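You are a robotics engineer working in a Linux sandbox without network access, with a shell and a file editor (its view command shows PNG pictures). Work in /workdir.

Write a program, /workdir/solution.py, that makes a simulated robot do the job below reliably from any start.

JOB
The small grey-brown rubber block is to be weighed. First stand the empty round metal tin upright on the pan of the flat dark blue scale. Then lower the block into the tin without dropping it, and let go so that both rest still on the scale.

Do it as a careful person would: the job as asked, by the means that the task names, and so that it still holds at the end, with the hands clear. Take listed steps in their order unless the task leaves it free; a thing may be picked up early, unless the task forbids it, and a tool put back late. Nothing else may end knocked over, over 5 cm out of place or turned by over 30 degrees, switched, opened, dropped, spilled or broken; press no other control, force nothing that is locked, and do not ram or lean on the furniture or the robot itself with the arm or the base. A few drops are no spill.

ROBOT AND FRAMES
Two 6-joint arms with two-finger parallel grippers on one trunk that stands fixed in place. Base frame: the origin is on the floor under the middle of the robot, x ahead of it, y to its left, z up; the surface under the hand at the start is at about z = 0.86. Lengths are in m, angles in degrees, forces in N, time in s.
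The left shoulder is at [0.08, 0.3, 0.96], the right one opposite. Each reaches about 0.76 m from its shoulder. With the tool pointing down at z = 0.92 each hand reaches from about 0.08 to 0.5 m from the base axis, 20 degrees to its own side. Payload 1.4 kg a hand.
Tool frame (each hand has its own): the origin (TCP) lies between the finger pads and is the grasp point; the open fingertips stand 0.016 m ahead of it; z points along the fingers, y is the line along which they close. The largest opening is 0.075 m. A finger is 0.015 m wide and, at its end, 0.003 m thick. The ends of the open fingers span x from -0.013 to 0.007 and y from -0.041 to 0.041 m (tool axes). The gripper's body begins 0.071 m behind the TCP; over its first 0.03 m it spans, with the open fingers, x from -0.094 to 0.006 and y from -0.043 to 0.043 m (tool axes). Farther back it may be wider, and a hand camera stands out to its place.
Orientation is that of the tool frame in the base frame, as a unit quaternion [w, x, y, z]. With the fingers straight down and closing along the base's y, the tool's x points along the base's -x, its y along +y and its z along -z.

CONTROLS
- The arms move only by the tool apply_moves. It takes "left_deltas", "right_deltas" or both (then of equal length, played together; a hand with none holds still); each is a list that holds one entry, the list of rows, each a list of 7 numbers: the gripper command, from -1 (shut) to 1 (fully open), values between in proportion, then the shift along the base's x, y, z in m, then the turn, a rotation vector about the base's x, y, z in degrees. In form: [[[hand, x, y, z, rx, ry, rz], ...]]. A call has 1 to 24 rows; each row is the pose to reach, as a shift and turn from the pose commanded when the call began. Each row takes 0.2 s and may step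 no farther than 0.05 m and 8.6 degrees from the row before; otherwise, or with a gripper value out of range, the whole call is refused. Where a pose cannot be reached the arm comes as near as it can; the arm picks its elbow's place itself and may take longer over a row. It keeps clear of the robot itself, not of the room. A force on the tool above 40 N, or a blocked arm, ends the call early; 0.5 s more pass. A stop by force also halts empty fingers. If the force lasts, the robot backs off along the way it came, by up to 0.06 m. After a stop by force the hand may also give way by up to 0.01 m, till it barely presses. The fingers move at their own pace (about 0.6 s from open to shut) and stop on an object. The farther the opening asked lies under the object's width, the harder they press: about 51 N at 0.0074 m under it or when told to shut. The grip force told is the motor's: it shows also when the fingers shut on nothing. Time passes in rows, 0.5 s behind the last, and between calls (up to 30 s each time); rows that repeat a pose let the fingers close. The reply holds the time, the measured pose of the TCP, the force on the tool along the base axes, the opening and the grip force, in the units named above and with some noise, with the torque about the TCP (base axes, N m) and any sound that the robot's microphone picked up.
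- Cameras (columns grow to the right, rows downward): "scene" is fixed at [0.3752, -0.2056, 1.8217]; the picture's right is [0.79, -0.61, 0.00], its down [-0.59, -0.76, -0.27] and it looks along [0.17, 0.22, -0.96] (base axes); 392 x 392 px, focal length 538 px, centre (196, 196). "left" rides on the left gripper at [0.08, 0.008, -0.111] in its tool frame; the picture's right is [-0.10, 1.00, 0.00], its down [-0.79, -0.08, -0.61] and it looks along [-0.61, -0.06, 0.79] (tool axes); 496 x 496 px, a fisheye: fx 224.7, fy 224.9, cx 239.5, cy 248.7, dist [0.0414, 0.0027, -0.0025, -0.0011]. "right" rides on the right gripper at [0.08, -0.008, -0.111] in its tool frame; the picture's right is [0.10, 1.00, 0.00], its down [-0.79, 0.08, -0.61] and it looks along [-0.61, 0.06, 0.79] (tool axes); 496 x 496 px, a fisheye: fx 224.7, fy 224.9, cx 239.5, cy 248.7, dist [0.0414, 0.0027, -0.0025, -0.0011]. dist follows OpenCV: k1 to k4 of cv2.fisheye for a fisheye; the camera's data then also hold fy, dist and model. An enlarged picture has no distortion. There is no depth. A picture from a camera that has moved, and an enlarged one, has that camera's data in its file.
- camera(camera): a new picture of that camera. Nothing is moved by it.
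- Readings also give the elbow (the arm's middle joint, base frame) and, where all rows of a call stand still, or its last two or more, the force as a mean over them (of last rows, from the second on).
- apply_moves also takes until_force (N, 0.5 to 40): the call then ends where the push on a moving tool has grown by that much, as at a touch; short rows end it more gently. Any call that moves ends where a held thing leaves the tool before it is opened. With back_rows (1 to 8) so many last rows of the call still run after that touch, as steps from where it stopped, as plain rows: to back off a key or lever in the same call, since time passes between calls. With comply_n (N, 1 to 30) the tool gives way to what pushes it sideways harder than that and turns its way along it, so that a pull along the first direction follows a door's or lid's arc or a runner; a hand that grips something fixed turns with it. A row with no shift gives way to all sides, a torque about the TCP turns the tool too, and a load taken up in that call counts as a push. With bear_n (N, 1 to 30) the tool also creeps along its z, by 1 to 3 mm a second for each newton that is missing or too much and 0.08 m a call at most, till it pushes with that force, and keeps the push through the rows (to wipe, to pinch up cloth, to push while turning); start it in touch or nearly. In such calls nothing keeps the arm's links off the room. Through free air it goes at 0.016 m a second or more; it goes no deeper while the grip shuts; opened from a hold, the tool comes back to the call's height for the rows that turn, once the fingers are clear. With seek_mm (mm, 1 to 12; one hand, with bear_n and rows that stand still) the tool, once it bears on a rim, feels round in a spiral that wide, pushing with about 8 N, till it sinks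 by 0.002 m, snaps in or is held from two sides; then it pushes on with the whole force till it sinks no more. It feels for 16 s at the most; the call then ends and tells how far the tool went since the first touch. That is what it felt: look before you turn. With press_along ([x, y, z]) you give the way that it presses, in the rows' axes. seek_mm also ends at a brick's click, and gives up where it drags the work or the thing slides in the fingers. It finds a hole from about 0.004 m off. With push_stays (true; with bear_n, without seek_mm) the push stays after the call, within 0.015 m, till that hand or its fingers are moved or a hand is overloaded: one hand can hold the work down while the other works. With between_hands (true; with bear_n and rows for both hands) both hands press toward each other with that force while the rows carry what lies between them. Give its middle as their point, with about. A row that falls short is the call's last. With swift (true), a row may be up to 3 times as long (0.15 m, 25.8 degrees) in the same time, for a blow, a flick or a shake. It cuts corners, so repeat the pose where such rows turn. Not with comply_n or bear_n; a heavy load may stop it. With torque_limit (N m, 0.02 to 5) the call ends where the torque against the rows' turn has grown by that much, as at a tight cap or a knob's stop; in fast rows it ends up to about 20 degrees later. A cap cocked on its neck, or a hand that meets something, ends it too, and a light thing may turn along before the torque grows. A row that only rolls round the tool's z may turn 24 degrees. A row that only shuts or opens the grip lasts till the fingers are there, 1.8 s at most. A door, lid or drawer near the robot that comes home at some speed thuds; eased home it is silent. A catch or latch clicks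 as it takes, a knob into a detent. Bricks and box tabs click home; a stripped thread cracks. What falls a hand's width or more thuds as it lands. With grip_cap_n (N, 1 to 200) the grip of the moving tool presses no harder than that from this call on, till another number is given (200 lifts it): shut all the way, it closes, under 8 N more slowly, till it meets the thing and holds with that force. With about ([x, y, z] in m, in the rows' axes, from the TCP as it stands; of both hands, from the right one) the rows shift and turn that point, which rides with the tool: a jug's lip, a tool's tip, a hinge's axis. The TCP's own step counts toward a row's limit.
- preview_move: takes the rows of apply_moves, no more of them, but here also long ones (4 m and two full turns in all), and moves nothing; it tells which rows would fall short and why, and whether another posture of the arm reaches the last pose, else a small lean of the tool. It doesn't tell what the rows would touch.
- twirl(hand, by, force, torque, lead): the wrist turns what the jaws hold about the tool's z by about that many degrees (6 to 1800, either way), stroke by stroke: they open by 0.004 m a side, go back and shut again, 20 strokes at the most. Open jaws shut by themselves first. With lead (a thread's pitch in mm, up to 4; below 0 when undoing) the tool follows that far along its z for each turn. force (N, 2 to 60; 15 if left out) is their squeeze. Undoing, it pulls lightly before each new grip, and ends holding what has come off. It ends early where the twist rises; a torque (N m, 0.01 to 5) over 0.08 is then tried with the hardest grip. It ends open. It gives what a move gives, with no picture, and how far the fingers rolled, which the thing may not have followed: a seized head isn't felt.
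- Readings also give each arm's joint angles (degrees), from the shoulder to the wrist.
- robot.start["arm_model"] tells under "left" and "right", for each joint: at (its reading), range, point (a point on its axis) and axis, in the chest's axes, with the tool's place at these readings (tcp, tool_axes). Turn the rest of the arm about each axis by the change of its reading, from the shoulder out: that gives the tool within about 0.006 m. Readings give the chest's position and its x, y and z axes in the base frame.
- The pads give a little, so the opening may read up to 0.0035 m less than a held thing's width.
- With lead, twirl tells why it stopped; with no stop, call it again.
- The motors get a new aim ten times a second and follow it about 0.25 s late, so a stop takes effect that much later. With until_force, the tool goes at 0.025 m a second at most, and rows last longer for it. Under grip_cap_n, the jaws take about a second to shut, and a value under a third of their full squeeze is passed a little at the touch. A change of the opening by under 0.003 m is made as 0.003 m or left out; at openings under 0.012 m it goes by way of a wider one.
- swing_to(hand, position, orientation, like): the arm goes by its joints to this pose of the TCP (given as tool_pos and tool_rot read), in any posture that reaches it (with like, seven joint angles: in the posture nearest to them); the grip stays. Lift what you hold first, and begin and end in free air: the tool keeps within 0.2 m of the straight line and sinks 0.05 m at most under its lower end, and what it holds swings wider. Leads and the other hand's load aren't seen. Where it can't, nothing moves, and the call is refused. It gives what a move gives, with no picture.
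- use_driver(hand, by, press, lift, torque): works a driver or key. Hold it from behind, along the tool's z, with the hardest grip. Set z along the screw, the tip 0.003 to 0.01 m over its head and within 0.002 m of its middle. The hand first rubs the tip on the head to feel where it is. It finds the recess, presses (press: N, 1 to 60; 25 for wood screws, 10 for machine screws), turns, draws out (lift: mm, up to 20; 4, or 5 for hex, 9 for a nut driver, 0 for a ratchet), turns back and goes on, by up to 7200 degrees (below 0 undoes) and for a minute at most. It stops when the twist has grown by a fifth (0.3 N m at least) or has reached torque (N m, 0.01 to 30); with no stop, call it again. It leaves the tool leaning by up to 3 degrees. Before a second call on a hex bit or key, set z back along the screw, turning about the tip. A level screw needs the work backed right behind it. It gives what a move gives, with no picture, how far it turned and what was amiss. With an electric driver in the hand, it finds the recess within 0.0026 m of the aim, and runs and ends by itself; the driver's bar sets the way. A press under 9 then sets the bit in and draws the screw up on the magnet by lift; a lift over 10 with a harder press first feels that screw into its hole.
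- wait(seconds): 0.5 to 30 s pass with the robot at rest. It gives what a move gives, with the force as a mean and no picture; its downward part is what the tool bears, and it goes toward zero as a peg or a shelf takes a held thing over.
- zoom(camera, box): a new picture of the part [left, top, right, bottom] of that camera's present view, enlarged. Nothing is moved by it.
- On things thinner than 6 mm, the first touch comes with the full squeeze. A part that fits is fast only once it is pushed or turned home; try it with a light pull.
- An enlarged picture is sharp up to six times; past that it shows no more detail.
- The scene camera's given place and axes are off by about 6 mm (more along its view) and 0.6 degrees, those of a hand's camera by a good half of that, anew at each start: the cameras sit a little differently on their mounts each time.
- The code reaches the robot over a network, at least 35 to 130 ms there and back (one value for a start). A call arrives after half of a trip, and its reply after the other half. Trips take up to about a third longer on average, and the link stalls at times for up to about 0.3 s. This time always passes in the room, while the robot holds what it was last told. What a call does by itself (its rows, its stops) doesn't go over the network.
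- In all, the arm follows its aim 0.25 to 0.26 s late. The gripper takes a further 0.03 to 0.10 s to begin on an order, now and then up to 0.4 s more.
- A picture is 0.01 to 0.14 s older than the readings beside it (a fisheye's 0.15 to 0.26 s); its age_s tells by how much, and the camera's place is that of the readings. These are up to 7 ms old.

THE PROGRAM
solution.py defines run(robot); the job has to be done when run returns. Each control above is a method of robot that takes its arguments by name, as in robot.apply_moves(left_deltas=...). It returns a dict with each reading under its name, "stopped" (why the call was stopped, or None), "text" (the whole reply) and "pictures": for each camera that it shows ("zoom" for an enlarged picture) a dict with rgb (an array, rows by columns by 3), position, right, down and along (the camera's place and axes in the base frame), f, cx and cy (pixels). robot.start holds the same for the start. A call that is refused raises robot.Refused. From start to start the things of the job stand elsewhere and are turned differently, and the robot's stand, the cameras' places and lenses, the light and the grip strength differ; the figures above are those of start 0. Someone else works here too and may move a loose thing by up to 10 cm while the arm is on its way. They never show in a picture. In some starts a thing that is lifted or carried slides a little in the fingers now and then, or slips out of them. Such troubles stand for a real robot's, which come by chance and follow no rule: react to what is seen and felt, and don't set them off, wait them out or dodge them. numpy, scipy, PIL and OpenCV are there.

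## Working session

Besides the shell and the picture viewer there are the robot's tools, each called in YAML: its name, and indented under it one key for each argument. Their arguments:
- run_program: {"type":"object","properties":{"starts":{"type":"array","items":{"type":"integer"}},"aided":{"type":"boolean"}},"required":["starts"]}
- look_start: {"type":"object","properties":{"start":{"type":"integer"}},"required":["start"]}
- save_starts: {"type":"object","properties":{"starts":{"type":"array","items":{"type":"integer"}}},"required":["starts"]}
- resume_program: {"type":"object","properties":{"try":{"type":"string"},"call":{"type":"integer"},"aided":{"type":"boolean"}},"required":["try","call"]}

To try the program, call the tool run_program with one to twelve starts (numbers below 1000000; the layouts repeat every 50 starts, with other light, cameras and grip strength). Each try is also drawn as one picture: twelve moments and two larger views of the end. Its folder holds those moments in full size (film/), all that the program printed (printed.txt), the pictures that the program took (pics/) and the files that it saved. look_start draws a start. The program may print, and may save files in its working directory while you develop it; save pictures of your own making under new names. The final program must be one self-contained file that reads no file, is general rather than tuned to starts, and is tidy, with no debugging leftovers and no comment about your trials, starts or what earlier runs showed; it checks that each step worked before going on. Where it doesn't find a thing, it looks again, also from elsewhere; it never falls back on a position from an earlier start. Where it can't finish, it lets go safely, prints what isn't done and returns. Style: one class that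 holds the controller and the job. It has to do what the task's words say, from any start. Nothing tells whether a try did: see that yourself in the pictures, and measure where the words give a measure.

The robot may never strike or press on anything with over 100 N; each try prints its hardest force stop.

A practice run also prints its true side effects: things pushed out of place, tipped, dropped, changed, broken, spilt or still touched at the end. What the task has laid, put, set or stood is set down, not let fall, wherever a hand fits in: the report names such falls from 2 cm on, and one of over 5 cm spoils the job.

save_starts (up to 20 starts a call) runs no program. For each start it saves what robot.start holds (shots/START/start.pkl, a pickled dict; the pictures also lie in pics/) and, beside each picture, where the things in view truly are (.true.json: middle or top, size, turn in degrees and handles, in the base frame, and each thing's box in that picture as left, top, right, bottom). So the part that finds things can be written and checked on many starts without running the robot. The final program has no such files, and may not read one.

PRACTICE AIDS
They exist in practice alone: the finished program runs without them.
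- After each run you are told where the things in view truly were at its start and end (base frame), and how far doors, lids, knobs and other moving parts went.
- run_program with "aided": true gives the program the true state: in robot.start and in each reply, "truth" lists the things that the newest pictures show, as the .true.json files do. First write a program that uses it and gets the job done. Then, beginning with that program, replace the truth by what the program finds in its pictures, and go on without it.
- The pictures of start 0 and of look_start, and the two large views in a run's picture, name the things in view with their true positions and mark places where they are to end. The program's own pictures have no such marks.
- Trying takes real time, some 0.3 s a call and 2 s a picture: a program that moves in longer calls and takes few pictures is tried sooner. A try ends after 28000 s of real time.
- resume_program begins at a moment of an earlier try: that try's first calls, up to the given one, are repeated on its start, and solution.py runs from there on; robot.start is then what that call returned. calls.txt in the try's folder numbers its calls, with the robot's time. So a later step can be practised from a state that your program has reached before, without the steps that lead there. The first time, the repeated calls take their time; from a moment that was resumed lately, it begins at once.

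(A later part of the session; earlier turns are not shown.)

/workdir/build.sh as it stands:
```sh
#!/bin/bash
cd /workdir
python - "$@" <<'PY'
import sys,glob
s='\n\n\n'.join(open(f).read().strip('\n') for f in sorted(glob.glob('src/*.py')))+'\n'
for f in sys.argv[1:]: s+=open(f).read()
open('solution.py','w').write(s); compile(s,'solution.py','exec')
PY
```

View /workdir/runs/021_start224/film.png

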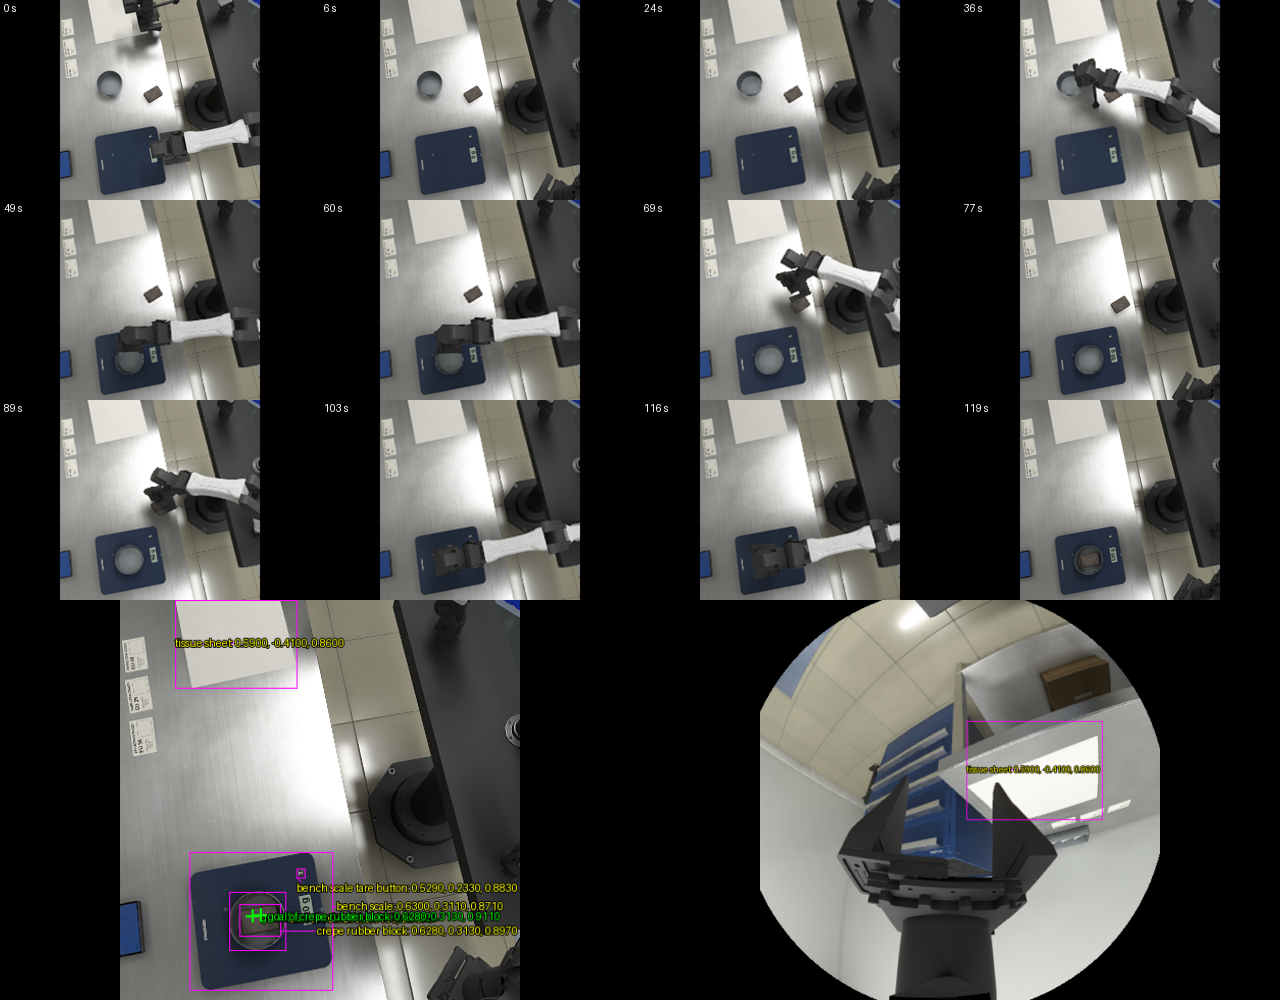

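```bash
cd /workdir && cat src/a_geom.py src/b_vision.py
```

```text
"""Weigh the rubber block: stand the tin on the scale's pan, then lower the block into it.

The program works in rounds. Each round finds the three things afresh by their outlines, plans the next pick and
placement for whichever arm does it best, and carries it out under the eye of that hand's camera. The job ends when
a new look, with both hands clear, shows the tin on the pan and the block in it.

Poses are 4 x 4 matrices in the base frame; most helpers also take stacks of them.
A thing's own frame has its origin in the middle of its foot and z upward.
"""
from itertools import tee
from types import SimpleNamespace

import cv2
import numpy as np
from scipy.ndimage import maximum_filter1d, uniform_filter1d
from scipy.spatial import ConvexHull
from scipy.spatial.transform import Rotation

ARMS = ("left", "right")
BENCH = 0.86
TIN_FLOOR = 0.004  # above the tin's foot
TIN_TAPER = 5.5  # degrees by which its wall leans outward
PAN_MIDDLE, PAN_SIZE = np.array([0.018, 0.0]), np.array([0.19, 0.216])  # in the scale's frame
DISPLAY_MIDDLE = np.array([-0.1, 0.0])
FULL_OPENING = 0.075
FINGER_TIP = 0.016  # ahead of the TCP


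# ---------------------------------------------------------------- geometry

def unit(v):
    return v / np.maximum(np.linalg.norm(v, axis=-1, keepdims=True), 1e-12)


def shift(x=0.0, y=0.0, z=0.0):
    place = np.stack(np.broadcast_arrays(x, y, z), -1)
    pose = np.tile(np.eye(4), place.shape[:-1] + (1, 1))
    pose[..., :3, 3] = place
    return pose


def turn(axis, degrees):
    """A turn about the axis 0, 1 or 2."""
    angle, i, j = np.radians(degrees), (axis + 1) % 3, (axis + 2) % 3
    pose = np.tile(np.eye(4), np.shape(angle) + (1, 1))
    pose[..., i, i] = pose[..., j, j] = np.cos(angle)
    pose[..., j, i], pose[..., i, j] = np.sin(angle), -np.sin(angle)
    return pose


def nudged(pose, twist):
    """The pose shifted by twist[:3] and turned about its own origin by twist[3:] (radians)."""
    out = pose.copy()
    out[:3, :3] = Rotation.from_rotvec(twist[3:]).as_matrix() @ pose[:3, :3]
    out[:3, 3] += twist[:3]
    return out


def twist_between(start, end):
    spin = Rotation.from_matrix(end[:3, :3] @ start[:3, :3].T).as_rotvec()
    return np.r_[end[:3, 3] - start[:3, 3], spin]


def carried(pose, points):
    """Points given in the frame of a pose, in the frame that the pose is given in."""
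    return points @ np.swapaxes(pose[..., :3, :3], -1, -2) + pose[..., None, :3, 3]


def yaw_of(pose):
    return np.degrees(np.arctan2(pose[..., 1, 0], pose[..., 0, 0]))


def lean_of(pose):
    return np.degrees(np.arccos(np.clip(pose[2, 2], -1, 1)))


def hand_axes(tilt, lean=0.0):
    """Fingers down, then tilted forward about their closing line, then leant to the left."""
    return turn(0, lean) @ turn(1, 180 - np.asarray(tilt, float))


def lifted(pose, height):
    return shift(z=height) @ pose


# ---------------------------------------------------------------- shapes

def slab(name, size, corner, layers):
    """A shape with round corners; layers lists (height, inset) along its side."""
    arc = np.radians(np.linspace(0, 90, 13))
    surface = [[sx * (size[0] / 2 - corner + (corner - inset) * np.cos(a)),
                sy * (size[1] / 2 - corner + (corner - inset) * np.sin(a)), z]
               for sx in (1, -1) for sy in (1, -1) for z, inset in layers for a in arc]
    return SimpleNamespace(name=name, size=np.array(size), corner=corner, surface=np.array(surface))


def rubber(width, height, radius=0.007):
    """The block, with its edges rounded all over."""
    low = [(radius * (1 - np.sin(a)), radius * (1 - np.cos(a))) for a in np.radians(np.linspace(0, 90, 5))]
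    return slab("block", [0.078, width, height], radius, low + [(height - z, inset) for z, inset in low])


SCALE = slab("scale", [0.27, 0.24, 0.022], 0.018, [(0.018, 0.001), (0.022, 0.001)])
TIN = slab("tin", [0.11, 0.11, 0.05], 0.055, [(0.0, 0.005), (0.05, 0.0)])
BLOCK, BLOCK_ON_EDGE = rubber(0.052, 0.022), rubber(0.022, 0.052)
FINGERS = SimpleNamespace(name="fingers")

# A finger's outline as its hand's camera sees it: tool x, distance from the pad's face, tool z.
FINGER = np.array([[-26.6, 0, -15], [-19.9, 0, -4], [-13.7, 0, 4], [-6.6, 0, 12], [6.6, -0.6, 12],
                   [7, 2.2, 12], [4.3, 6.6, 0], [4.3, 8.9, -12], [4.3, 14.1, -24], [4.3, 18.2, -34]]) / 1000
FINGER_ROOT = np.array([[7, 0, -60], [7, 30, -50], [-94, 0, -45], [-94, 30, -45], [-60, 0, -35]]) / 1000


def finger_points(points, opening, side):
    return (points + [0, opening / 2, 0]) * [1, side, 1]


def hand_balls(opening):
    """Balls (tool x, y, z and radius) that stand for a hand; the first four are the fingers' ends."""
    finger = np.array([[0, 2, 12, 3], [-4, 3, 0, 5], [-10, 5, -15, 9], [-20, 10, -35, 16], [-70, 10, -52, 20]]) / 1000
    body = np.array([[0, 35, -80, 28], [0, -35, -80, 28], [-70, 35, -85, 28], [-70, -35, -85, 28],
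                     [90, 0, -118, 22], [45, 0, -130, 15], [-44, 0, -166, 45]]) / 1000
    fingers = [(ball + [0, opening / 2, 0, 0]) * [1, side, 1, 1] for ball in finger for side in (1, -1)]
    return np.vstack([fingers, body])


def gap(thing, points, level=False):
    """How far points lie outside a thing or, with level, outside its outline as seen from above."""
    shape, local = thing.shape, (points - thing.pose[:3, 3]) @ thing.pose[:3, :3]
    beyond = np.abs(local[..., :2]) - shape.size[:2] / 2 + shape.corner
    aside = np.linalg.norm(np.maximum(beyond, 0), axis=-1) + np.minimum(beyond.max(-1), 0) - shape.corner
    if level:
        return aside
    above = local[..., 2] - shape.size[2]
    return np.hypot(np.maximum(aside, 0), np.maximum(above, 0)) + np.minimum(np.maximum(aside, above), 0)


def others(things, *names):
    return [thing for name, thing in things.items() if name not in names]


def middle_of(thing):
    return carried(thing.pose, np.array([[0, 0, thing.shape.size[2] / 2]]))[0]


def resting(shape, pose, things):
    """How a thing comes to rest there: on the bench, on the scale, across its edge, in the tin or on its rim."""
    tin, scale = things.get("tin"), things.get("scale")
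    pose = lifted(pose, BENCH - pose[2, 3])
    if shape is SCALE or scale is None:
        return pose
    place, surface = pose[:3, 3], carried(pose, shape.surface)
    inside = -gap(tin, place, level=True) if tin and shape.name == "block" else -1
    if inside > -0.003:
        return lifted(pose, tin.pose[2, 3] - BENCH + (TIN_FLOOR if inside > 0.022 else TIN.size[2]))
    if gap(scale, place, level=True) < 0:
        return lifted(pose, SCALE.size[2])
    overlap = -gap(scale, surface, level=True).min()
    if overlap < -0.1 * shape.size[2]:
        return pose
    away = unit(gap(scale, place + 1e-3 * np.eye(3), level=True) - gap(scale, place, level=True))
    across = np.ptp(surface @ away)
    sine = SCALE.size[2] / max(across - 0.009 - 0.7 * overlap, 0.6 * across, 0.03)
    pose = nudged(pose, np.r_[-0.8 * shape.size[2] * sine * away, np.arcsin(sine) * np.cross([0, 0, 1], away)])
    return lifted(pose, BENCH - carried(pose, shape.surface)[:, 2].min())
# ---------------------------------------------------------------- pictures

DIRECTIONS = 16  # of edges
ZENITH = np.array([0, 0, 10.0])
LIES = {"scale": [SCALE], "tin": [TIN], "block": [BLOCK, BLOCK_ON_EDGE]}  # the ways in which each thing may lie
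LEAST_MATCH = {"scale": 0.3, "tin": 0.5, "block": 0.4}  # of an outline with a picture's edges, from 0 to 1
LEAST_CLOSE_MATCH = {"scale": 0.3, "tin": 0.45, "block": 0.34}
TINTS = {"scale": (-0.5, -0.05), "tin": (-0.1, 0.025), "block": (0.03, 0.15)}  # log of red over green


def make_view(picture):
    """A picture with its camera, a mask of the pixels that are free to use, and its tint."""
    pose = np.eye(4)
    axes = np.transpose([picture["right"], picture["down"], picture["along"]])
    pose[:3, :3], pose[:3, 3] = Rotation.from_matrix(axes).as_matrix(), picture["position"]
    rgb = picture["rgb"].astype(np.float32)
    view = SimpleNamespace(pose=pose, rgb=rgb, edges={},
                           focal=np.array([picture["f"], picture.get("fy", picture["f"])]),
                           centre=np.array([picture["cx"], picture["cy"]]) - 0.5,
                           dist=picture["dist"] if picture.get("model") == "fisheye" else None)
    view.free = np.zeros(rgb.shape[:2], np.uint8)
    view.free[3:-3, 3:-3] = 1
    if view.dist is not None:
        lit = cv2.GaussianBlur(rgb.max(2), (0, 0), 2) > 12
        rows, columns = np.indices(rgb.shape[:2])
        inner = np.hypot(columns - view.centre[0], rows - view.centre[1]) < 0.45 * len(rgb)
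        view.free &= cv2.erode((lit | inner).astype(np.uint8), np.ones((13, 13), np.uint8))
    # How much redder each pixel is than most of the picture: exposure and colour cast drop out of that.
    red, green, _ = cv2.split(np.log(cv2.GaussianBlur(rgb, (0, 0), 1) + 12))
    view.tint = red - green - np.float32(np.percentile((red - green)[view.free > 0], 60))
    return view


def project(view, points):
    local = (points - view.pose[:3, 3]) @ view.pose[:3, :3]
    if view.dist is None:
        return view.centre + view.focal * local[..., :2] / np.maximum(local[..., 2:], 1e-3)
    aside = np.maximum(np.hypot(local[..., 0], local[..., 1]), 1e-9)
    angle = np.arctan2(aside, local[..., 2])
    bent = np.minimum(angle, 1.7)
    bent = angle * (1 + sum(k * bent ** (2 * i + 2) for i, k in enumerate(view.dist)))
    return view.centre + view.focal * local[..., :2] * (bent / aside)[..., None]


def sample(image, pixels):
    grid = (pixels if pixels.ndim == 3 else pixels[None]).astype(np.float32)
    values = cv2.remap(image, grid[..., 0], grid[..., 1], cv2.INTER_LINEAR)
    return values if pixels.ndim == 3 else values[0]


def cover(view, points, margin=3):
    """A mask of the pixels that the convex body through these points hides."""
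    mask = np.zeros_like(view.free)
    border = silhouette(points, view.pose[:3, 3], 60)[0]
    polygon = np.clip(project(view, border), -2000, 2000).round().astype(np.int32)
    cv2.fillPoly(mask, [polygon], 1)
    cv2.polylines(mask, [polygon], True, 1, 2 * margin)
    return mask


def edge_maps(view, kind):
    """For each outward direction, how much each pixel looks like an edge of this kind of thing."""
    if kind not in view.edges:
        level = cv2.GaussianBlur(view.rgb, (0, 0), 7) + 12

        def slopes(mix, blur):
            smooth = cv2.GaussianBlur(view.rgb, (0, 0), blur)
            return [cv2.Sobel(smooth, cv2.CV_32F, i, 1 - i, scale=0.125) / level @ np.float32(mix) for i in (1, 0)]

        def soft(value, half):
            value = np.maximum(value, 0)
            return value / (value + half)

        bx, by = slopes([0.3, 0.4, 0.3], 0.7)
        tx, ty = slopes([1, 0, -1] if kind == "scale" else [-1, 1, 0], 1.3)
        maps = []
        for angle in np.arange(DIRECTIONS) * 2 * np.pi / DIRECTIONS:
            c, s = float(np.cos(angle)), float(np.sin(angle))
            step, askew = c * bx + s * by, 0.6 * np.abs(c * by - s * bx) + 0.004
            tinge = c * tx + s * ty - 0.5 * np.abs(c * ty - s * tx)
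            if kind == "scale":  # bluer than what lies round it
                maps.append(soft(tinge - 0.005, 0.04))
            elif kind == "block":  # redder, or much darker
                redder = soft(tinge - 0.001, 0.005) * (0.7 + 0.4 * soft(np.abs(step) - askew, 0.03))
                inside = np.roll(view.tint, (round(3 * s), round(3 * c)), (0, 1))
                maps.append(np.maximum(redder * np.clip(0.3 + inside / 0.045, 0, 1), soft(step - askew - 0.03, 0.2)))
            elif kind == "tin":  # shiny: lighter or darker
                maps.append(soft(np.abs(step) - askew, 0.025))
            else:  # the black fingers
                maps.append(soft(step - askew, 0.08))
        view.edges[kind] = np.array(maps)
    return view.edges[kind]


def widened(maps, radius):
    kernel = cv2.getStructuringElement(cv2.MORPH_ELLIPSE, (2 * radius + 1,) * 2)
    return np.array([cv2.GaussianBlur(cv2.dilate(m, kernel), (0, 0), 0.7 * radius) for m in maps])


def direction_index(normals):
    angle = np.arctan2(normals[:, 1], normals[:, 0])
    return np.round(angle * DIRECTIONS / (2 * np.pi)).astype(int) % DIRECTIONS


def spaced(line, eye, count):
    """Points and tangents along a line, evenly spaced as seen from the eye."""
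    run = np.r_[0, np.cumsum(np.linalg.norm(np.diff(unit(line - eye), axis=0), axis=1))]
    marks = (np.arange(count) + 0.5) / count * run[-1]
    before, after = (np.stack([np.interp(marks + d * run[-1], run, axis) for axis in line.T], 1)
                     for d in (-1e-3, 1e-3))
    return (before + after) / 2, unit(after - before)


def silhouette(points, eye, count):
    """The outline of a convex body, running clockwise in the picture."""
    rays = unit(points - eye)
    hull = ConvexHull(np.vstack([rays, np.zeros(3)]), qhull_options="QJ")
    border = np.setdiff1d(hull.simplices[(hull.simplices == len(rays)).any(1)], len(rays))
    ahead = unit(rays[border].mean(0))
    right = unit(np.cross(ahead, [0.3, 0.5, 0.1]))
    order = border[np.argsort(np.arctan2(rays[border] @ np.cross(ahead, right), rays[border] @ right))]
    return spaced(points[np.r_[order, order[0]]], eye, count)


def contour(shape, eye):
    """Edge points and tangents of a shape, in its own frame, for an eye in that frame."""
    if shape is FINGERS:
        parts = [spaced(finger_points(FINGER, FULL_OPENING, side)[::side], eye, 50) for side in (1, -1)]
        return tuple(np.vstack(part) for part in zip(*parts))
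    points, tangents = silhouette(shape.surface, eye, 200 if shape is SCALE else 100)
    if shape is TIN:
        angle = np.linspace(2 * np.pi, 0, 97)
        rim = np.c_[(TIN.corner - 0.0006) * np.c_[np.cos(angle), np.sin(angle)], np.full(97, TIN.size[2])]
        rim_points, rim_tangents = spaced(rim, eye, 120)
        wall = points[:, 2] < TIN.size[2] - 0.004
        points, tangents = np.vstack([rim_points, points[wall][::2]]), np.vstack([rim_tangents, tangents[wall][::2]])
    return points, tangents


def drawn(view, shape, pose, modes):
    """A thing's edge in the picture: pixels, outward normals and their motion under each mode."""
    points, tangents = contour(shape, carried(np.linalg.inv(pose), view.pose[None, :3, 3])[0])
    points = carried(pose, points)
    pixels = project(view, points)
    along = unit(project(view, points + 1e-4 * tangents @ pose[:3, :3].T) - pixels)
    motion = np.stack([project(view, points + 1e-2 * (m[:3] + np.cross(m[3:], points - pose[:3, 3]))) - pixels
                       for m in modes], -1) / 1e-2
    return pixels, np.c_[along[:, 1], -along[:, 0]], motion


def looked_up(maps, index, pixels):
    """Bilinear values of maps[index[i]] at pixels[i, ...]."""
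    _, height, width = maps.shape
    grid = np.clip(pixels, 0, [width - 1, height - 1])
    grid[..., 1] += index[:, None] * height
    return sample(maps.reshape(-1, width), grid)


def refine(view, shape, guess, modes, amounts, free):
    """Pull a thing's edge onto the nearest edges in the picture."""
    maps = edge_maps(view, shape.name)
    for reach in (6, 5, 4, 3, 2, 2):
        pixels, normals, motion = drawn(view, shape, nudged(guess, amounts @ modes), modes)
        steps = np.arange(-reach, reach + 0.1, 0.5)
        lines = pixels[:, None] + steps[:, None] * normals[:, None]
        strength = looked_up(maps, direction_index(normals), lines)
        best = steps[(strength * np.exp(-0.5 * (steps / reach) ** 2)).argmax(1)]
        peak = strength ** 4 * (np.abs(steps - best[:, None]) < 1.6)
        offset = peak @ steps / (peak.sum(1) + 1e-12)
        shown = sample(free, pixels) > 0
        found = shown * peak.max(1) ** 0.25
        slope = np.einsum("nd,ndk->nk", normals, motion)
        change = np.zeros(len(modes))
        for _ in range(5):
            weight = 0.5 * found / (1 + ((offset - slope @ change) / (0.35 * reach)) ** 2)
            firmness = slope.T @ (slope * weight[:, None]) + np.eye(len(modes))
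            change = np.linalg.solve(firmness, slope.T @ (weight * offset) - amounts)
        amounts = amounts + change
    match = (found * np.exp(-0.5 * (offset - slope @ change) ** 2)).sum() / max(shown.sum(), 0.3 * len(shown))
    return SimpleNamespace(shape=shape, pose=nudged(guess, amounts @ modes), match=match, surprise=amounts @ amounts)


def fit(view, shape, guess, modes, hidden=0):
    """Find a thing near a guess. Each mode is a twist by which the guess may well be off."""
    modes = np.asarray(modes, float)
    free = view.free * (1 - hidden)
    pixels, normals, motion = drawn(view, shape, guess, modes)
    index = direction_index(normals)
    spread = np.median(np.linalg.norm(motion, axis=(1, 2)))
    rng = np.random.default_rng(0)
    trials = np.vstack([np.zeros(len(modes)), 1.4 * rng.standard_normal((3000, len(modes)))])
    for radius in (int(np.clip(spread / 4, 2, 7)), 2, 1):
        maps = np.where(free, widened(edge_maps(view, shape.name), radius), np.float32(0.2))
        score = looked_up(maps, index, pixels[:, None] + np.swapaxes(motion @ trials.T, 1, 2)).mean(0)
        score -= 0.002 * (trials ** 2).sum(1)
        leaders = trials[np.argsort(-score)[:60]]
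        scatter = np.minimum(0.5, 1.2 * radius / np.maximum(np.abs(motion).max(1).mean(0), 1e-6))
        trials = np.repeat(leaders, 40, 0) + scatter * rng.standard_normal((2400, len(modes)))
    starts = [np.zeros(len(modes))]
    for leader in leaders:
        if len(starts) < 5 and all(np.abs(motion @ (leader - s)).mean() > 2 for s in starts):
            starts.append(leader)
    fits = [refine(view, shape, guess, modes, s, free) for s in starts]
    return max(fits, key=lambda f: f.match - 0.003 * f.surprise)


def loose(shifts, degrees, axes=np.eye(3), lever=np.zeros(3)):
    """Modes for shifts along and turns about three axes; the lever leads from their pivot to the thing."""
    scales = np.r_[shifts, np.radians(degrees)]
    modes = (scales[:, None] * np.kron(np.eye(2), axes[:3, :3].T))[scales > 0]
    modes[:, :3] += np.cross(modes[:, 3:], lever)
    return modes


def plan_view(view, height, pitch):
    """The work area at one height, redrawn as seen from straight above."""
    x, y = np.meshgrid(np.arange(0.2, 0.95, pitch), np.arange(-0.55, 0.55, pitch))
    pixels = project(view, np.dstack([x, y, np.full(x.shape, height)]))
    free = cv2.erode(sample(view.free, pixels), np.ones((5, 5), np.uint8))
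    return SimpleNamespace(x=x, y=y, free=free, rgb=sample(view.rgb, pixels), tint=sample(view.tint, pixels), edges={})


def display_brightness(view, pose):
    """How bright it is where a scale at this pose has its display."""
    x, y = np.meshgrid(np.linspace(-0.01, 0.01, 15), np.linspace(-0.03, 0.03, 15))
    points = np.c_[DISPLAY_MIDDLE + np.c_[x.ravel(), y.ravel()], np.full(x.size, SCALE.size[2])]
    return sample(view.rgb, project(view, carried(pose, points))).mean()


def has_tint(view, shape, pose):
    """Whether the top of a thing there has the right colour; that of the block has to be even."""
    part = 0.85 if shape is TIN else 0.55
    ring = silhouette(shape.surface, ZENITH, 100)[0] * [part, part, 0] + [0, 0, shape.size[2]]
    tints = sample(view.tint, project(view, carried(pose, ring)))
    least, most = np.percentile(tints, [25, 75] if shape.name == "block" else [50, 50])
    return TINTS[shape.name][0] < least and most < TINTS[shape.name][1]


def candidates(view, shape):
    """The likeliest poses of a thing on the bench, by the outline and the colour of its top."""
    pitch = 0.004 if shape is SCALE else 0.002
    plan = plan_view(view, BENCH + shape.size[2], pitch)
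    maps = widened(edge_maps(plan, shape.name) * plan.free, 1)
    pad = int(shape.size[0] / pitch)
    maps = np.pad(maps, ((0, 0), (pad, pad), (pad, pad)))
    points, tangents = silhouette(shape.surface, ZENITH, 48)
    yaws = {"scale": np.arange(-90, 90, 3), "tin": [0], "block": np.arange(-90, 90, 7.5)}[shape.name]
    height, width = plan.x.shape
    scores = np.zeros((len(yaws), height, width), np.float32)
    for score, yaw in zip(scores, yaws):
        offsets = np.round(carried(turn(2, yaw), points) / pitch).astype(int) + pad
        normals = carried(turn(2, yaw + 90), tangents)
        for (i, j, _), k in zip(offsets, direction_index(normals)):
            score += maps[k, j:j + height, i:i + width]
    best, poses = scores.max(0), []
    for _ in range(15):
        at = np.unravel_index(best.argmax(), best.shape)
        poses.append(shift(plan.x[at], plan.y[at], BENCH) @ turn(2, yaws[scores[:, at[0], at[1]].argmax()]))
        best[np.hypot(plan.x - plan.x[at], plan.y - plan.y[at]) < 0.02] = 0
    return [pose for pose in poses if has_tint(view, shape, pose)][:1 if shape is SCALE else 3]


def search(view, name, things):
    """The best sighting of the scale, the tin or the block anywhere in a view, or None."""
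    eye, sightings = view.pose[:3, 3], []
    for shape in LIES[name]:
        for pose in candidates(view, shape):
            top = pose[:3, 3] + [0, 0, shape.size[2]]
            for rise in (0, SCALE.size[2], SCALE.size[2] + TIN.size[2]):  # it may rest higher along the line of sight
                guess = resting(shape, shift(*(eye - top) * rise / (eye[2] - top[2])) @ pose, things)
                if abs(guess[2, 3] - BENCH - rise) < 0.016:
                    lean = 4 if lean_of(guess) > 1 else 0
                    seen = fit(view, shape, guess, loose([0.004, 0.004, 0.003], [lean, lean, 3 * (shape is not TIN)]))
                    seen.pose[2, 3] = guess[2, 3]
                    sightings.append(seen)
    sightings = [s for s in sightings if s.match > LEAST_MATCH[name] and has_tint(view, s.shape, s.pose)]
    return max(sightings, key=lambda seen: seen.match, default=None)


def empty_places(view, name, things, front):
    """Poses with room for this thing on the bare bench, which reaches at least to x = front."""
    pitch = 0.004
    plan = plan_view(view, BENCH, pitch)
    ground = np.dstack([plan.x, plan.y, np.full(plan.x.shape, BENCH)])
    smooth = np.log(cv2.GaussianBlur(plan.rgb, (0, 0), 1) + 12)
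    steps = cv2.morphologyEx(smooth, cv2.MORPH_GRADIENT, np.ones((3, 3), np.uint8)).max(2)
    bare = ((steps < 0.12) & (plan.free > 0) | (gap(things[name], ground, level=True) < 0.025)) & (plan.x > front)
    for other in others(things, name):
        bare &= gap(other, ground, level=True) > 0.008
    labels = cv2.connectedComponents(bare.astype(np.uint8), connectivity=4)[1]
    bench = labels == np.bincount(labels[bare], minlength=1).argmax()
    room = cv2.distanceTransform((bench & bare).astype(np.uint8), cv2.DIST_L2, 5) * pitch
    places = ground[::5, ::5][room[::5, ::5] > (0.058 if name == "tin" else 0.046)]
    return shift(*places[(places[:, 0] < 0.66) & (np.abs(places[:, 1]) < 0.22)].T)
```

```bash
cd /workdir && cat src/c_arm.py src/d_plan.py
```

```text
# ---------------------------------------------------------------- arms

SAG = np.array([-0.006, 0.0, -0.013])  # where the soft joints leave the tool, from the aim of the motors
TIPPING_GAIN = 0.016  # the reach that can be counted on from tipping a held block up


def make_arm(name, model, chest):
    """An arm's link lengths and limits, the errors of its readings (none known yet) and its state."""
    point, axis = np.array(model["point"]) + chest, np.array(model["axis"])
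    wrist = point[6] + axis[6] * ((point[5] - point[6]) @ axis[6])
    upper, fore = point[3] - point[1], point[4] - point[3]
    bend = np.degrees(np.arccos(unit(upper) @ unit(fore)))
    return SimpleNamespace(
        name=name, side=1 if name == "left" else -1, base=point[0, :2], height=point[1, 2],
        shoulder=np.linalg.norm(point[1, :2] - point[0, :2]),
        upper=np.linalg.norm(upper), fore=np.linalg.norm(fore), neck=np.linalg.norm(wrist - point[4]),
        wrist=(wrist - chest - model["tcp"]) @ np.array(model["tool_axes"]).T,
        straight=model["at"][3] - bend, limits=np.array(model["range"]),
        error=np.eye(4), mount=np.zeros(3), command=None, opening=FULL_OPENING, load=None,
        parked=False, calibrated=False, troubled=False, failures=[])


def bearing(arm, pose):
    return np.degrees(np.arctan2(pose[..., 1, 3] - arm.base[1], pose[..., 0, 3] - arm.base[0]))


def distance(arm, pose):
    return np.linalg.norm(pose[..., :2, 3] - arm.base, axis=-1)


def outlook(arm, heading, radius, height, tilt):
    """A pose of the tool that faces away from the arm's base."""
    return shift(*arm.base) @ turn(2, heading) @ shift(radius, 0, height) @ hand_axes(tilt)


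def corrected(arm, pose, inverse=False):
    """The true pose for a read one, or the inverse. The error turns with the arm's first joint."""
    swing = turn(2, bearing(arm, pose))[..., :3, :3]
    spin = arm.error[:3, :3].T if inverse else arm.error[:3, :3]
    out = pose.copy()
    out[..., :3, :3] = swing @ spin @ np.swapaxes(swing, -1, -2) @ pose[..., :3, :3]
    out[..., :3, 3] += swing @ arm.error[:3, 3] * (-1 if inverse else 1)
    return out


def slack(arm, pose):
    """How far inside its limits the arm is at a true pose, in m (a degree counts as 2 mm)."""
    pose = corrected(arm, pose, inverse=True)
    wrist = carried(pose, arm.wrist[None])[..., 0, :] - np.r_[arm.base, arm.height]
    axes = turn(2, -np.degrees(np.arctan2(wrist[..., 1], wrist[..., 0])))[..., :3, :3] @ pose[..., :3, :3]
    pitch, yaw = np.arctan2(axes[..., 0, 2], axes[..., 2, 2]) % (2 * np.pi), np.arcsin(axes[..., 1, 2])
    roll = np.arctan2(axes[..., 1, 0], axes[..., 1, 1])
    out = np.hypot(wrist[..., 0], wrist[..., 1]) - SAG[0] - arm.shoulder - arm.neck * np.sin(pitch)
    up = wrist[..., 2] - SAG[2] - arm.neck * np.cos(pitch)
    span = np.hypot(out, up)
    bend = np.arccos(np.clip((span ** 2 - arm.upper ** 2 - arm.fore ** 2) / (2 * arm.upper * arm.fore), -1, 1))
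    raised = np.arctan2(out, up) - np.arctan2(arm.fore * np.sin(bend), arm.upper + arm.fore * np.cos(bend))
    wrist_pitch = np.degrees(pitch - raised - bend) - arm.straight
    spare = np.min([arm.limits[4, 1] - np.abs(wrist_pitch), 75 - np.degrees(np.abs(yaw)),
                    arm.limits[6, 1] - 5 - np.degrees(np.abs(roll))], 0)
    return np.min([arm.upper + arm.fore - span, span - 0.2, 0.002 * spare], 0)


def within_reach(arm, pose, margin=0.004):
    """The pose, drawn in toward the arm's base until it can be reached. A held block is first tipped up a little."""
    x, y = unit(arm.base - pose[:2, 3])
    tips = np.arange(0, 7, 0.5) if arm.load and arm.load.shape is not TIN else [0]
    tipped = [nudged(pose, np.radians([0, 0, 0, -y * tip, x * tip, 0])) for tip in tips]
    steps = np.arange(0, 0.15, 0.001)
    poses = np.concatenate([tipped, shift(steps * x, steps * y) @ tipped[-1]])
    return poses[np.argmax(np.minimum(slack(arm, poses), margin))]


def arc(arm, start, end, parts):
    """Poses between two, going round the arm's base and never rolling the hand through its back."""
    def polar(pose):
        axes = turn(2, -bearing(arm, pose)) @ pose @ hand_axes(0).T
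        return np.r_[bearing(arm, pose), distance(arm, pose), pose[2, 3],
                     Rotation.from_matrix(axes[:3, :3]).as_rotvec()]

    values = polar(start) + np.multiply.outer(parts, polar(end) - polar(start))
    return np.array([nudged(outlook(arm, *v[:3], 0), np.r_[0, 0, 0, turn(2, v[0])[:3, :3] @ v[3:]]) for v in values])


# ---------------------------------------------------------------- planning

RELAY_COST = 2.0  # of setting a thing down on the way, to take it again otherwise or with the other hand


def tin_grip(side, tilt):
    """The tin's side wall between the fingers. A hand that leans outward reaches farther; the tin gives way to it."""
    wall, spins = shift(0, -0.0535 * side, 0.041), np.arange(0, 360, 10)
    picks = [(spin, wall @ hand_axes(tilt, lean * side), ((lean - TIN_TAPER) / 16) ** 2)
             for spin in spins for lean in (TIN_TAPER, 14, 22, 30, 38)]
    return SimpleNamespace(hold=picks[0][1], picks=picks, spins=spins, tilt=tilt, cost=((tilt - 30) / 28) ** 2,
                           opening=0.044, width=0.004)


def block_grip(shape, tilt):
    """The block's long sides between the fingers. They may close in off its middle, or askew, and it gives way."""
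    tips = shift(np.interp(tilt, [0, 20, 30, 38, 46], [-0.01, 0.002, 0.007, 0.012, 0.015]), 0,
                 max(np.interp(tilt, [30, 46], [0.007, 0.009]), shape.size[2] - 0.025))
    hold, spins = tips @ hand_axes(tilt) @ shift(z=-FINGER_TIP), np.array([0, 180])
    picks = [(spin, shift(y=aside) @ hold, (aside / 0.005) ** 2)
             for spin in spins for aside in (0, 0.004, -0.004, 0.008, -0.008)]
    picks += [(spin + skew, shift(-0.0001 * tilt) @ hold, 1 + (skew / 12) ** 2)
              for spin in spins for skew in (12, -12, 23, -23)]
    return SimpleNamespace(hold=hold, picks=picks, spins=spins, tilt=tilt, cost=((tilt - 22) / 40) ** 2,
                           opening=min(FULL_OPENING, shape.size[1] + 0.03), width=shape.size[1])


def grips(shape):
    """Ways to hold a shape. Each has the tool's pose while holding, and picks: turn, tool's pose and cost."""
    if shape is TIN:
        return [tin_grip(side, tilt) for side in (1, -1) for tilt in (20, 30, 38, 45, 50)]
    return [block_grip(shape, tilt) for tilt in (0, 10, 20, 25, 30, 34, 38, 42, 46)]


def tightness(tilt):
    """The cost of going into the tin with the fingers tilted so."""
    return np.interp(tilt, [-10, 0, 10, 20, 25, 30, 34, 38, 46, 55], [4, 1, 0.3, 0, 0.2, 0.7, 1.5, 2.8, 6, 16])


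def clearance(tools, balls, obstacles):
    """The least gap between a hand at these poses and the bench or the obstacles."""
    centres = carried(tools, balls[:, :3])
    gaps = [(centres[..., 4:, 2] - BENCH - balls[4:, 3]).min(-1)]
    return np.min(gaps + [(gap(thing, centres) - balls[:, 3]).min(-1) for thing in obstacles], 0)


def strain(arm, tools, opening, obstacles, rise=0.0):
    """The cost of tool poses that must also be reached so much higher: infinite where they can't be taken."""
    cost = np.full(tools.shape[:-2], np.inf)
    askew = (yaw_of(tools @ hand_axes(0) @ turn(2, 90)) - 90 - bearing(arm, tools) + 180) % 360 - 180
    likely = (np.abs(askew) < 115) & (distance(arm, tools) < 0.72)
    tools = tools[likely]
    spare = np.minimum(slack(arm, tools), slack(arm, lifted(tools, rise)) + TIPPING_GAIN) if rise else slack(arm, tools)
    room = clearance(tools, hand_balls(opening), obstacles)
    narrow = 2.5 * np.maximum(1 - spare / 0.03, 0) ** 2 + 2 * np.maximum(1 - room / 0.018, 0) ** 2
    cost[likely] = np.where((spare > 0.002) & (room > 0), narrow + (askew[likely] / 80) ** 2, np.inf)
    return cost


def best_picks(arm, way, poses, obstacles):
    """For each pose of a thing, the cost, the turn and the tool's pose of the best way to close in on it."""
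    spins, tools, extra = map(np.array, zip(*way.picks))
    grasps = turn(2, spins) @ tools
    cost = strain(arm, poses[:, None] @ grasps, way.opening, obstacles) + extra
    return cost.min(1) + way.cost, spins[cost.argmin(1)], grasps[cost.argmin(1)]


def best_spins(arm, way, places, spins, obstacles, rise=0.0):
    """For each place, the cost and the pose with which a thing held so is best set down there."""
    cost = strain(arm, places[:, None] @ turn(2, spins) @ way.hold, way.opening, obstacles, rise)
    return cost.min(1), places @ turn(2, spins[cost.argmin(1)])


def into_tin(arm, way, tins, scale):
    """For each place of the tin, the cost and the pose with which the block is best lowered into it."""
    cost, goals = best_spins(arm, way, lifted(tins, TIN_FLOOR), np.arange(0, 360, 5), [scale], TIN.size[2] + 0.004)
    return cost + tightness(way.tilt), goals


def fetches(arms, thing, obstacles, bare):
    """For each arm and grip, what it costs to get a thing into it: at once, or by a stop on the bare bench."""
    options = []
    for arm in arms:
        for way in grips(thing.shape):
            (cost,), (spin,), (grasp,) = best_picks(arm, way, thing.pose[None], obstacles)
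            cost += sum(0.5 + (tilt == way.tilt) for name, tilt in arm.failures if name == thing.shape.name)
            options.append(SimpleNamespace(arm=arm, way=way, spin=spin, grasp=grasp, pick=cost, cost=cost, stop=None))
    if len(bare):
        if thing.shape is not TIN:
            bare = (bare[:, None] @ turn(2, np.arange(0, 180, 15))).reshape(-1, 4, 4)
        able = [option for option in options if np.isfinite(option.pick)] or options[:1]
        legs = [best_spins(option.arm, option.way, bare, option.way.spins, obstacles) for option in able]
        there = np.array([option.pick + cost for option, (cost, _) in zip(able, legs)])
        trip = RELAY_COST + np.linalg.norm(bare[:, :2, 3] - thing.pose[:2, 3], axis=1)
        for option in options:
            if option.pick > there.min() + RELAY_COST:
                cost = there.min(0) + trip + best_picks(option.arm, option.way, bare, obstacles)[0]
                place = cost.argmin()
                if cost[place] < option.pick:
                    first = there[:, place].argmin()
                    option.cost, option.stop = cost[place], (able[first], legs[first][1][place])
    return options


def pan_places(arms, things, bare):
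    """Places for the tin on the pan, and their cost: best near its middle, and in reach with the block."""
    scale, block, half = things["scale"], things["block"], PAN_SIZE / 2 - TIN.corner
    offsets = np.stack(np.meshgrid(*(np.linspace(-h, h, 11) for h in half + 0.003)), -1).reshape(-1, 2)
    places = shift(*carried(scale.pose, np.c_[PAN_MIDDLE + offsets, np.full(len(offsets), SCALE.size[2])]).T)
    cost = (offsets ** 2).sum(1) / 0.029 ** 2 + 2 * (np.abs(offsets) > half - 0.004).sum(1)
    if not is_in_tin(things):
        later = [min(option.cost, 15) + into_tin(option.arm, option.way, shift(0.005) @ places, scale)[0]
                 for option in fetches(arms, block, [scale], bare["block"])]
        cost += np.minimum(np.min(later, 0), 40)
        cost[gap(block, places[:, :3, 3], level=True) < TIN.corner + 0.005] = np.inf
    return places, cost


def plan_step(name, arms, things, bare):
    """The next pick and placement: to the goal or, where that is too hard at once, to a stop on the way."""
    obstacles = [things["scale"]] if is_in_tin(things) else others(things, name)
    options = fetches(arms, things[name], obstacles, bare[name])
    if name == "tin":
        places, place_cost = pan_places(arms, things, bare)
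        ends = [best_spins(option.arm, option.way, places, option.way.spins, obstacles) for option in options]
    else:
        tin, place_cost = shift(*things["tin"].pose[:3, 3])[None], 0
        ends = [into_tin(option.arm, option.way, tin, things["scale"]) for option in options]
    total = np.array([option.cost + cost + place_cost for option, (cost, _) in zip(options, ends)])
    if not np.isfinite(total.min()):
        return None
    best, place = np.unravel_index(total.argmin(), total.shape)
    option, goal = options[best].stop or (options[best], ends[best][1][place])
    return SimpleNamespace(name=name, arm=option.arm, way=option.way, spin=option.spin, grasp=option.grasp,
                           goal=goal, final=options[best].stop is None, cost=total.min())


def off_middle(scale, pose):
    """How far a pose lies from the middle of the pan, along the scale's sides."""
    return np.abs((np.linalg.inv(scale.pose) @ pose)[:2, 3] - PAN_MIDDLE)


def is_on_pan(things):
    tin = things["tin"]
    return lean_of(tin.pose) < 6 and np.all(off_middle(things["scale"], tin.pose) < PAN_SIZE / 2 - TIN.corner + 0.01)


def is_in_tin(things):
    return bool(gap(things["tin"], middle_of(things["block"]), level=True) < -0.025)
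```

```bash
cd /workdir && ./build.sh && wc -l solution.py && awk 'length>120' solution.py | wc -l; grep -nE "truth|open\(|pickle|dbg|debug|import |^class |print\(" solution.py; python -m pyflakes solution.py 2>&1 | head; grep -nE "#" solution.py | grep -v -- "-----"; cp solution.py old/final_candidate1.py; md5sum solution.py
```

```text
1115 solution.py
0
10:from itertools import tee
11:from types import SimpleNamespace
13:import cv2
14:import numpy as np
15:from scipy.ndimage import maximum_filter1d, uniform_filter1d
16:from scipy.spatial import ConvexHull
17:from scipy.spatial.transform import Rotation
706:class Weighing:
1094:            print("Setback:", setback)
1105:            print("Not done: the hands are not clear.")
1107:            print(f"Not done: the {name} was not seen to rest", "on the pan." if name == "tin" else "in the tin.")
1109:            print("The tin stands on the pan, with the block in it.")
1111:                print("Not done as asked: the block was not lowered all the way into the tin by hand.")
python3.13: No module named pyflakes
21:TIN_FLOOR = 0.004  # above the tin's foot
22:TIN_TAPER = 5.5  # degrees by which its wall leans outward
23:PAN_MIDDLE, PAN_SIZE = np.array([0.018, 0.0]), np.array([0.19, 0.216])  # in the scale's frame
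26:FINGER_TIP = 0.016  # ahead of the TCP
108:# A finger's outline as its hand's camera sees it: tool x, distance from the pad's face, tool z.
170:DIRECTIONS = 16  # of edges
172:LIES = {"scale": [SCALE], "tin": [TIN], "block": [BLOCK, BLOCK_ON_EDGE]}  # the ways in which each thing may lie
173:LEAST_MATCH = {"scale": 0.3, "tin": 0.5, "block": 0.4}  # of an outline with a picture's edges, from 0 to 1
175:TINTS = {"scale": (-0.5, -0.05), "tin": (-0.1, 0.025), "block": (0.03, 0.15)}  # log of red over green
195:    # How much redder each pixel is than most of the picture: exposure and colour cast drop out of that.
248:            if kind == "scale":  # bluer than what lies round it
250:            elif kind == "block":  # redder, or much darker
254:            elif kind == "tin":  # shiny: lighter or darker
256:            else:  # the black fingers
436:            for rise in (0, SCALE.size[2], SCALE.size[2] + TIN.size[2]):  # it may rest higher along the line of sight
466:SAG = np.array([-0.006, 0.0, -0.013])  # where the soft joints leave the tool, from the aim of the motors
467:TIPPING_GAIN = 0.016  # the reach that can be counted on from tipping a held block up
550:RELAY_COST = 2.0  # of setting a thing down on the way, to take it again otherwise or with the other hand
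701:CRUISE = BENCH + 0.14  # the least height at which an empty hand travels
702:HEADROOM = 0.04  # under a load, as commanded: the arm sags by up to half of that
716:        self.things = {}  # as last seen
717:        self.bare = {}  # where on the bench the tin or the block could be set down
718:        self.front = None  # how near the bench is known to come
719:        self.settings = 0  # how often the tin has been set on the pan
720:        self.leeway = 0.03  # how far from the pan's middle the empty tin may be left standing
722:        self.lowered = False  # whether the last thing set down was the block, in the tin
723:        self.dead_ends = 0  # rounds in a row that didn't even lead to a plan
1071:        step.arm.failures.append((step.name, step.way.tilt))  # until it has worked: a failed way is shunned
96489bc76c4ba639fa5103aad7310c85  solution.py
```

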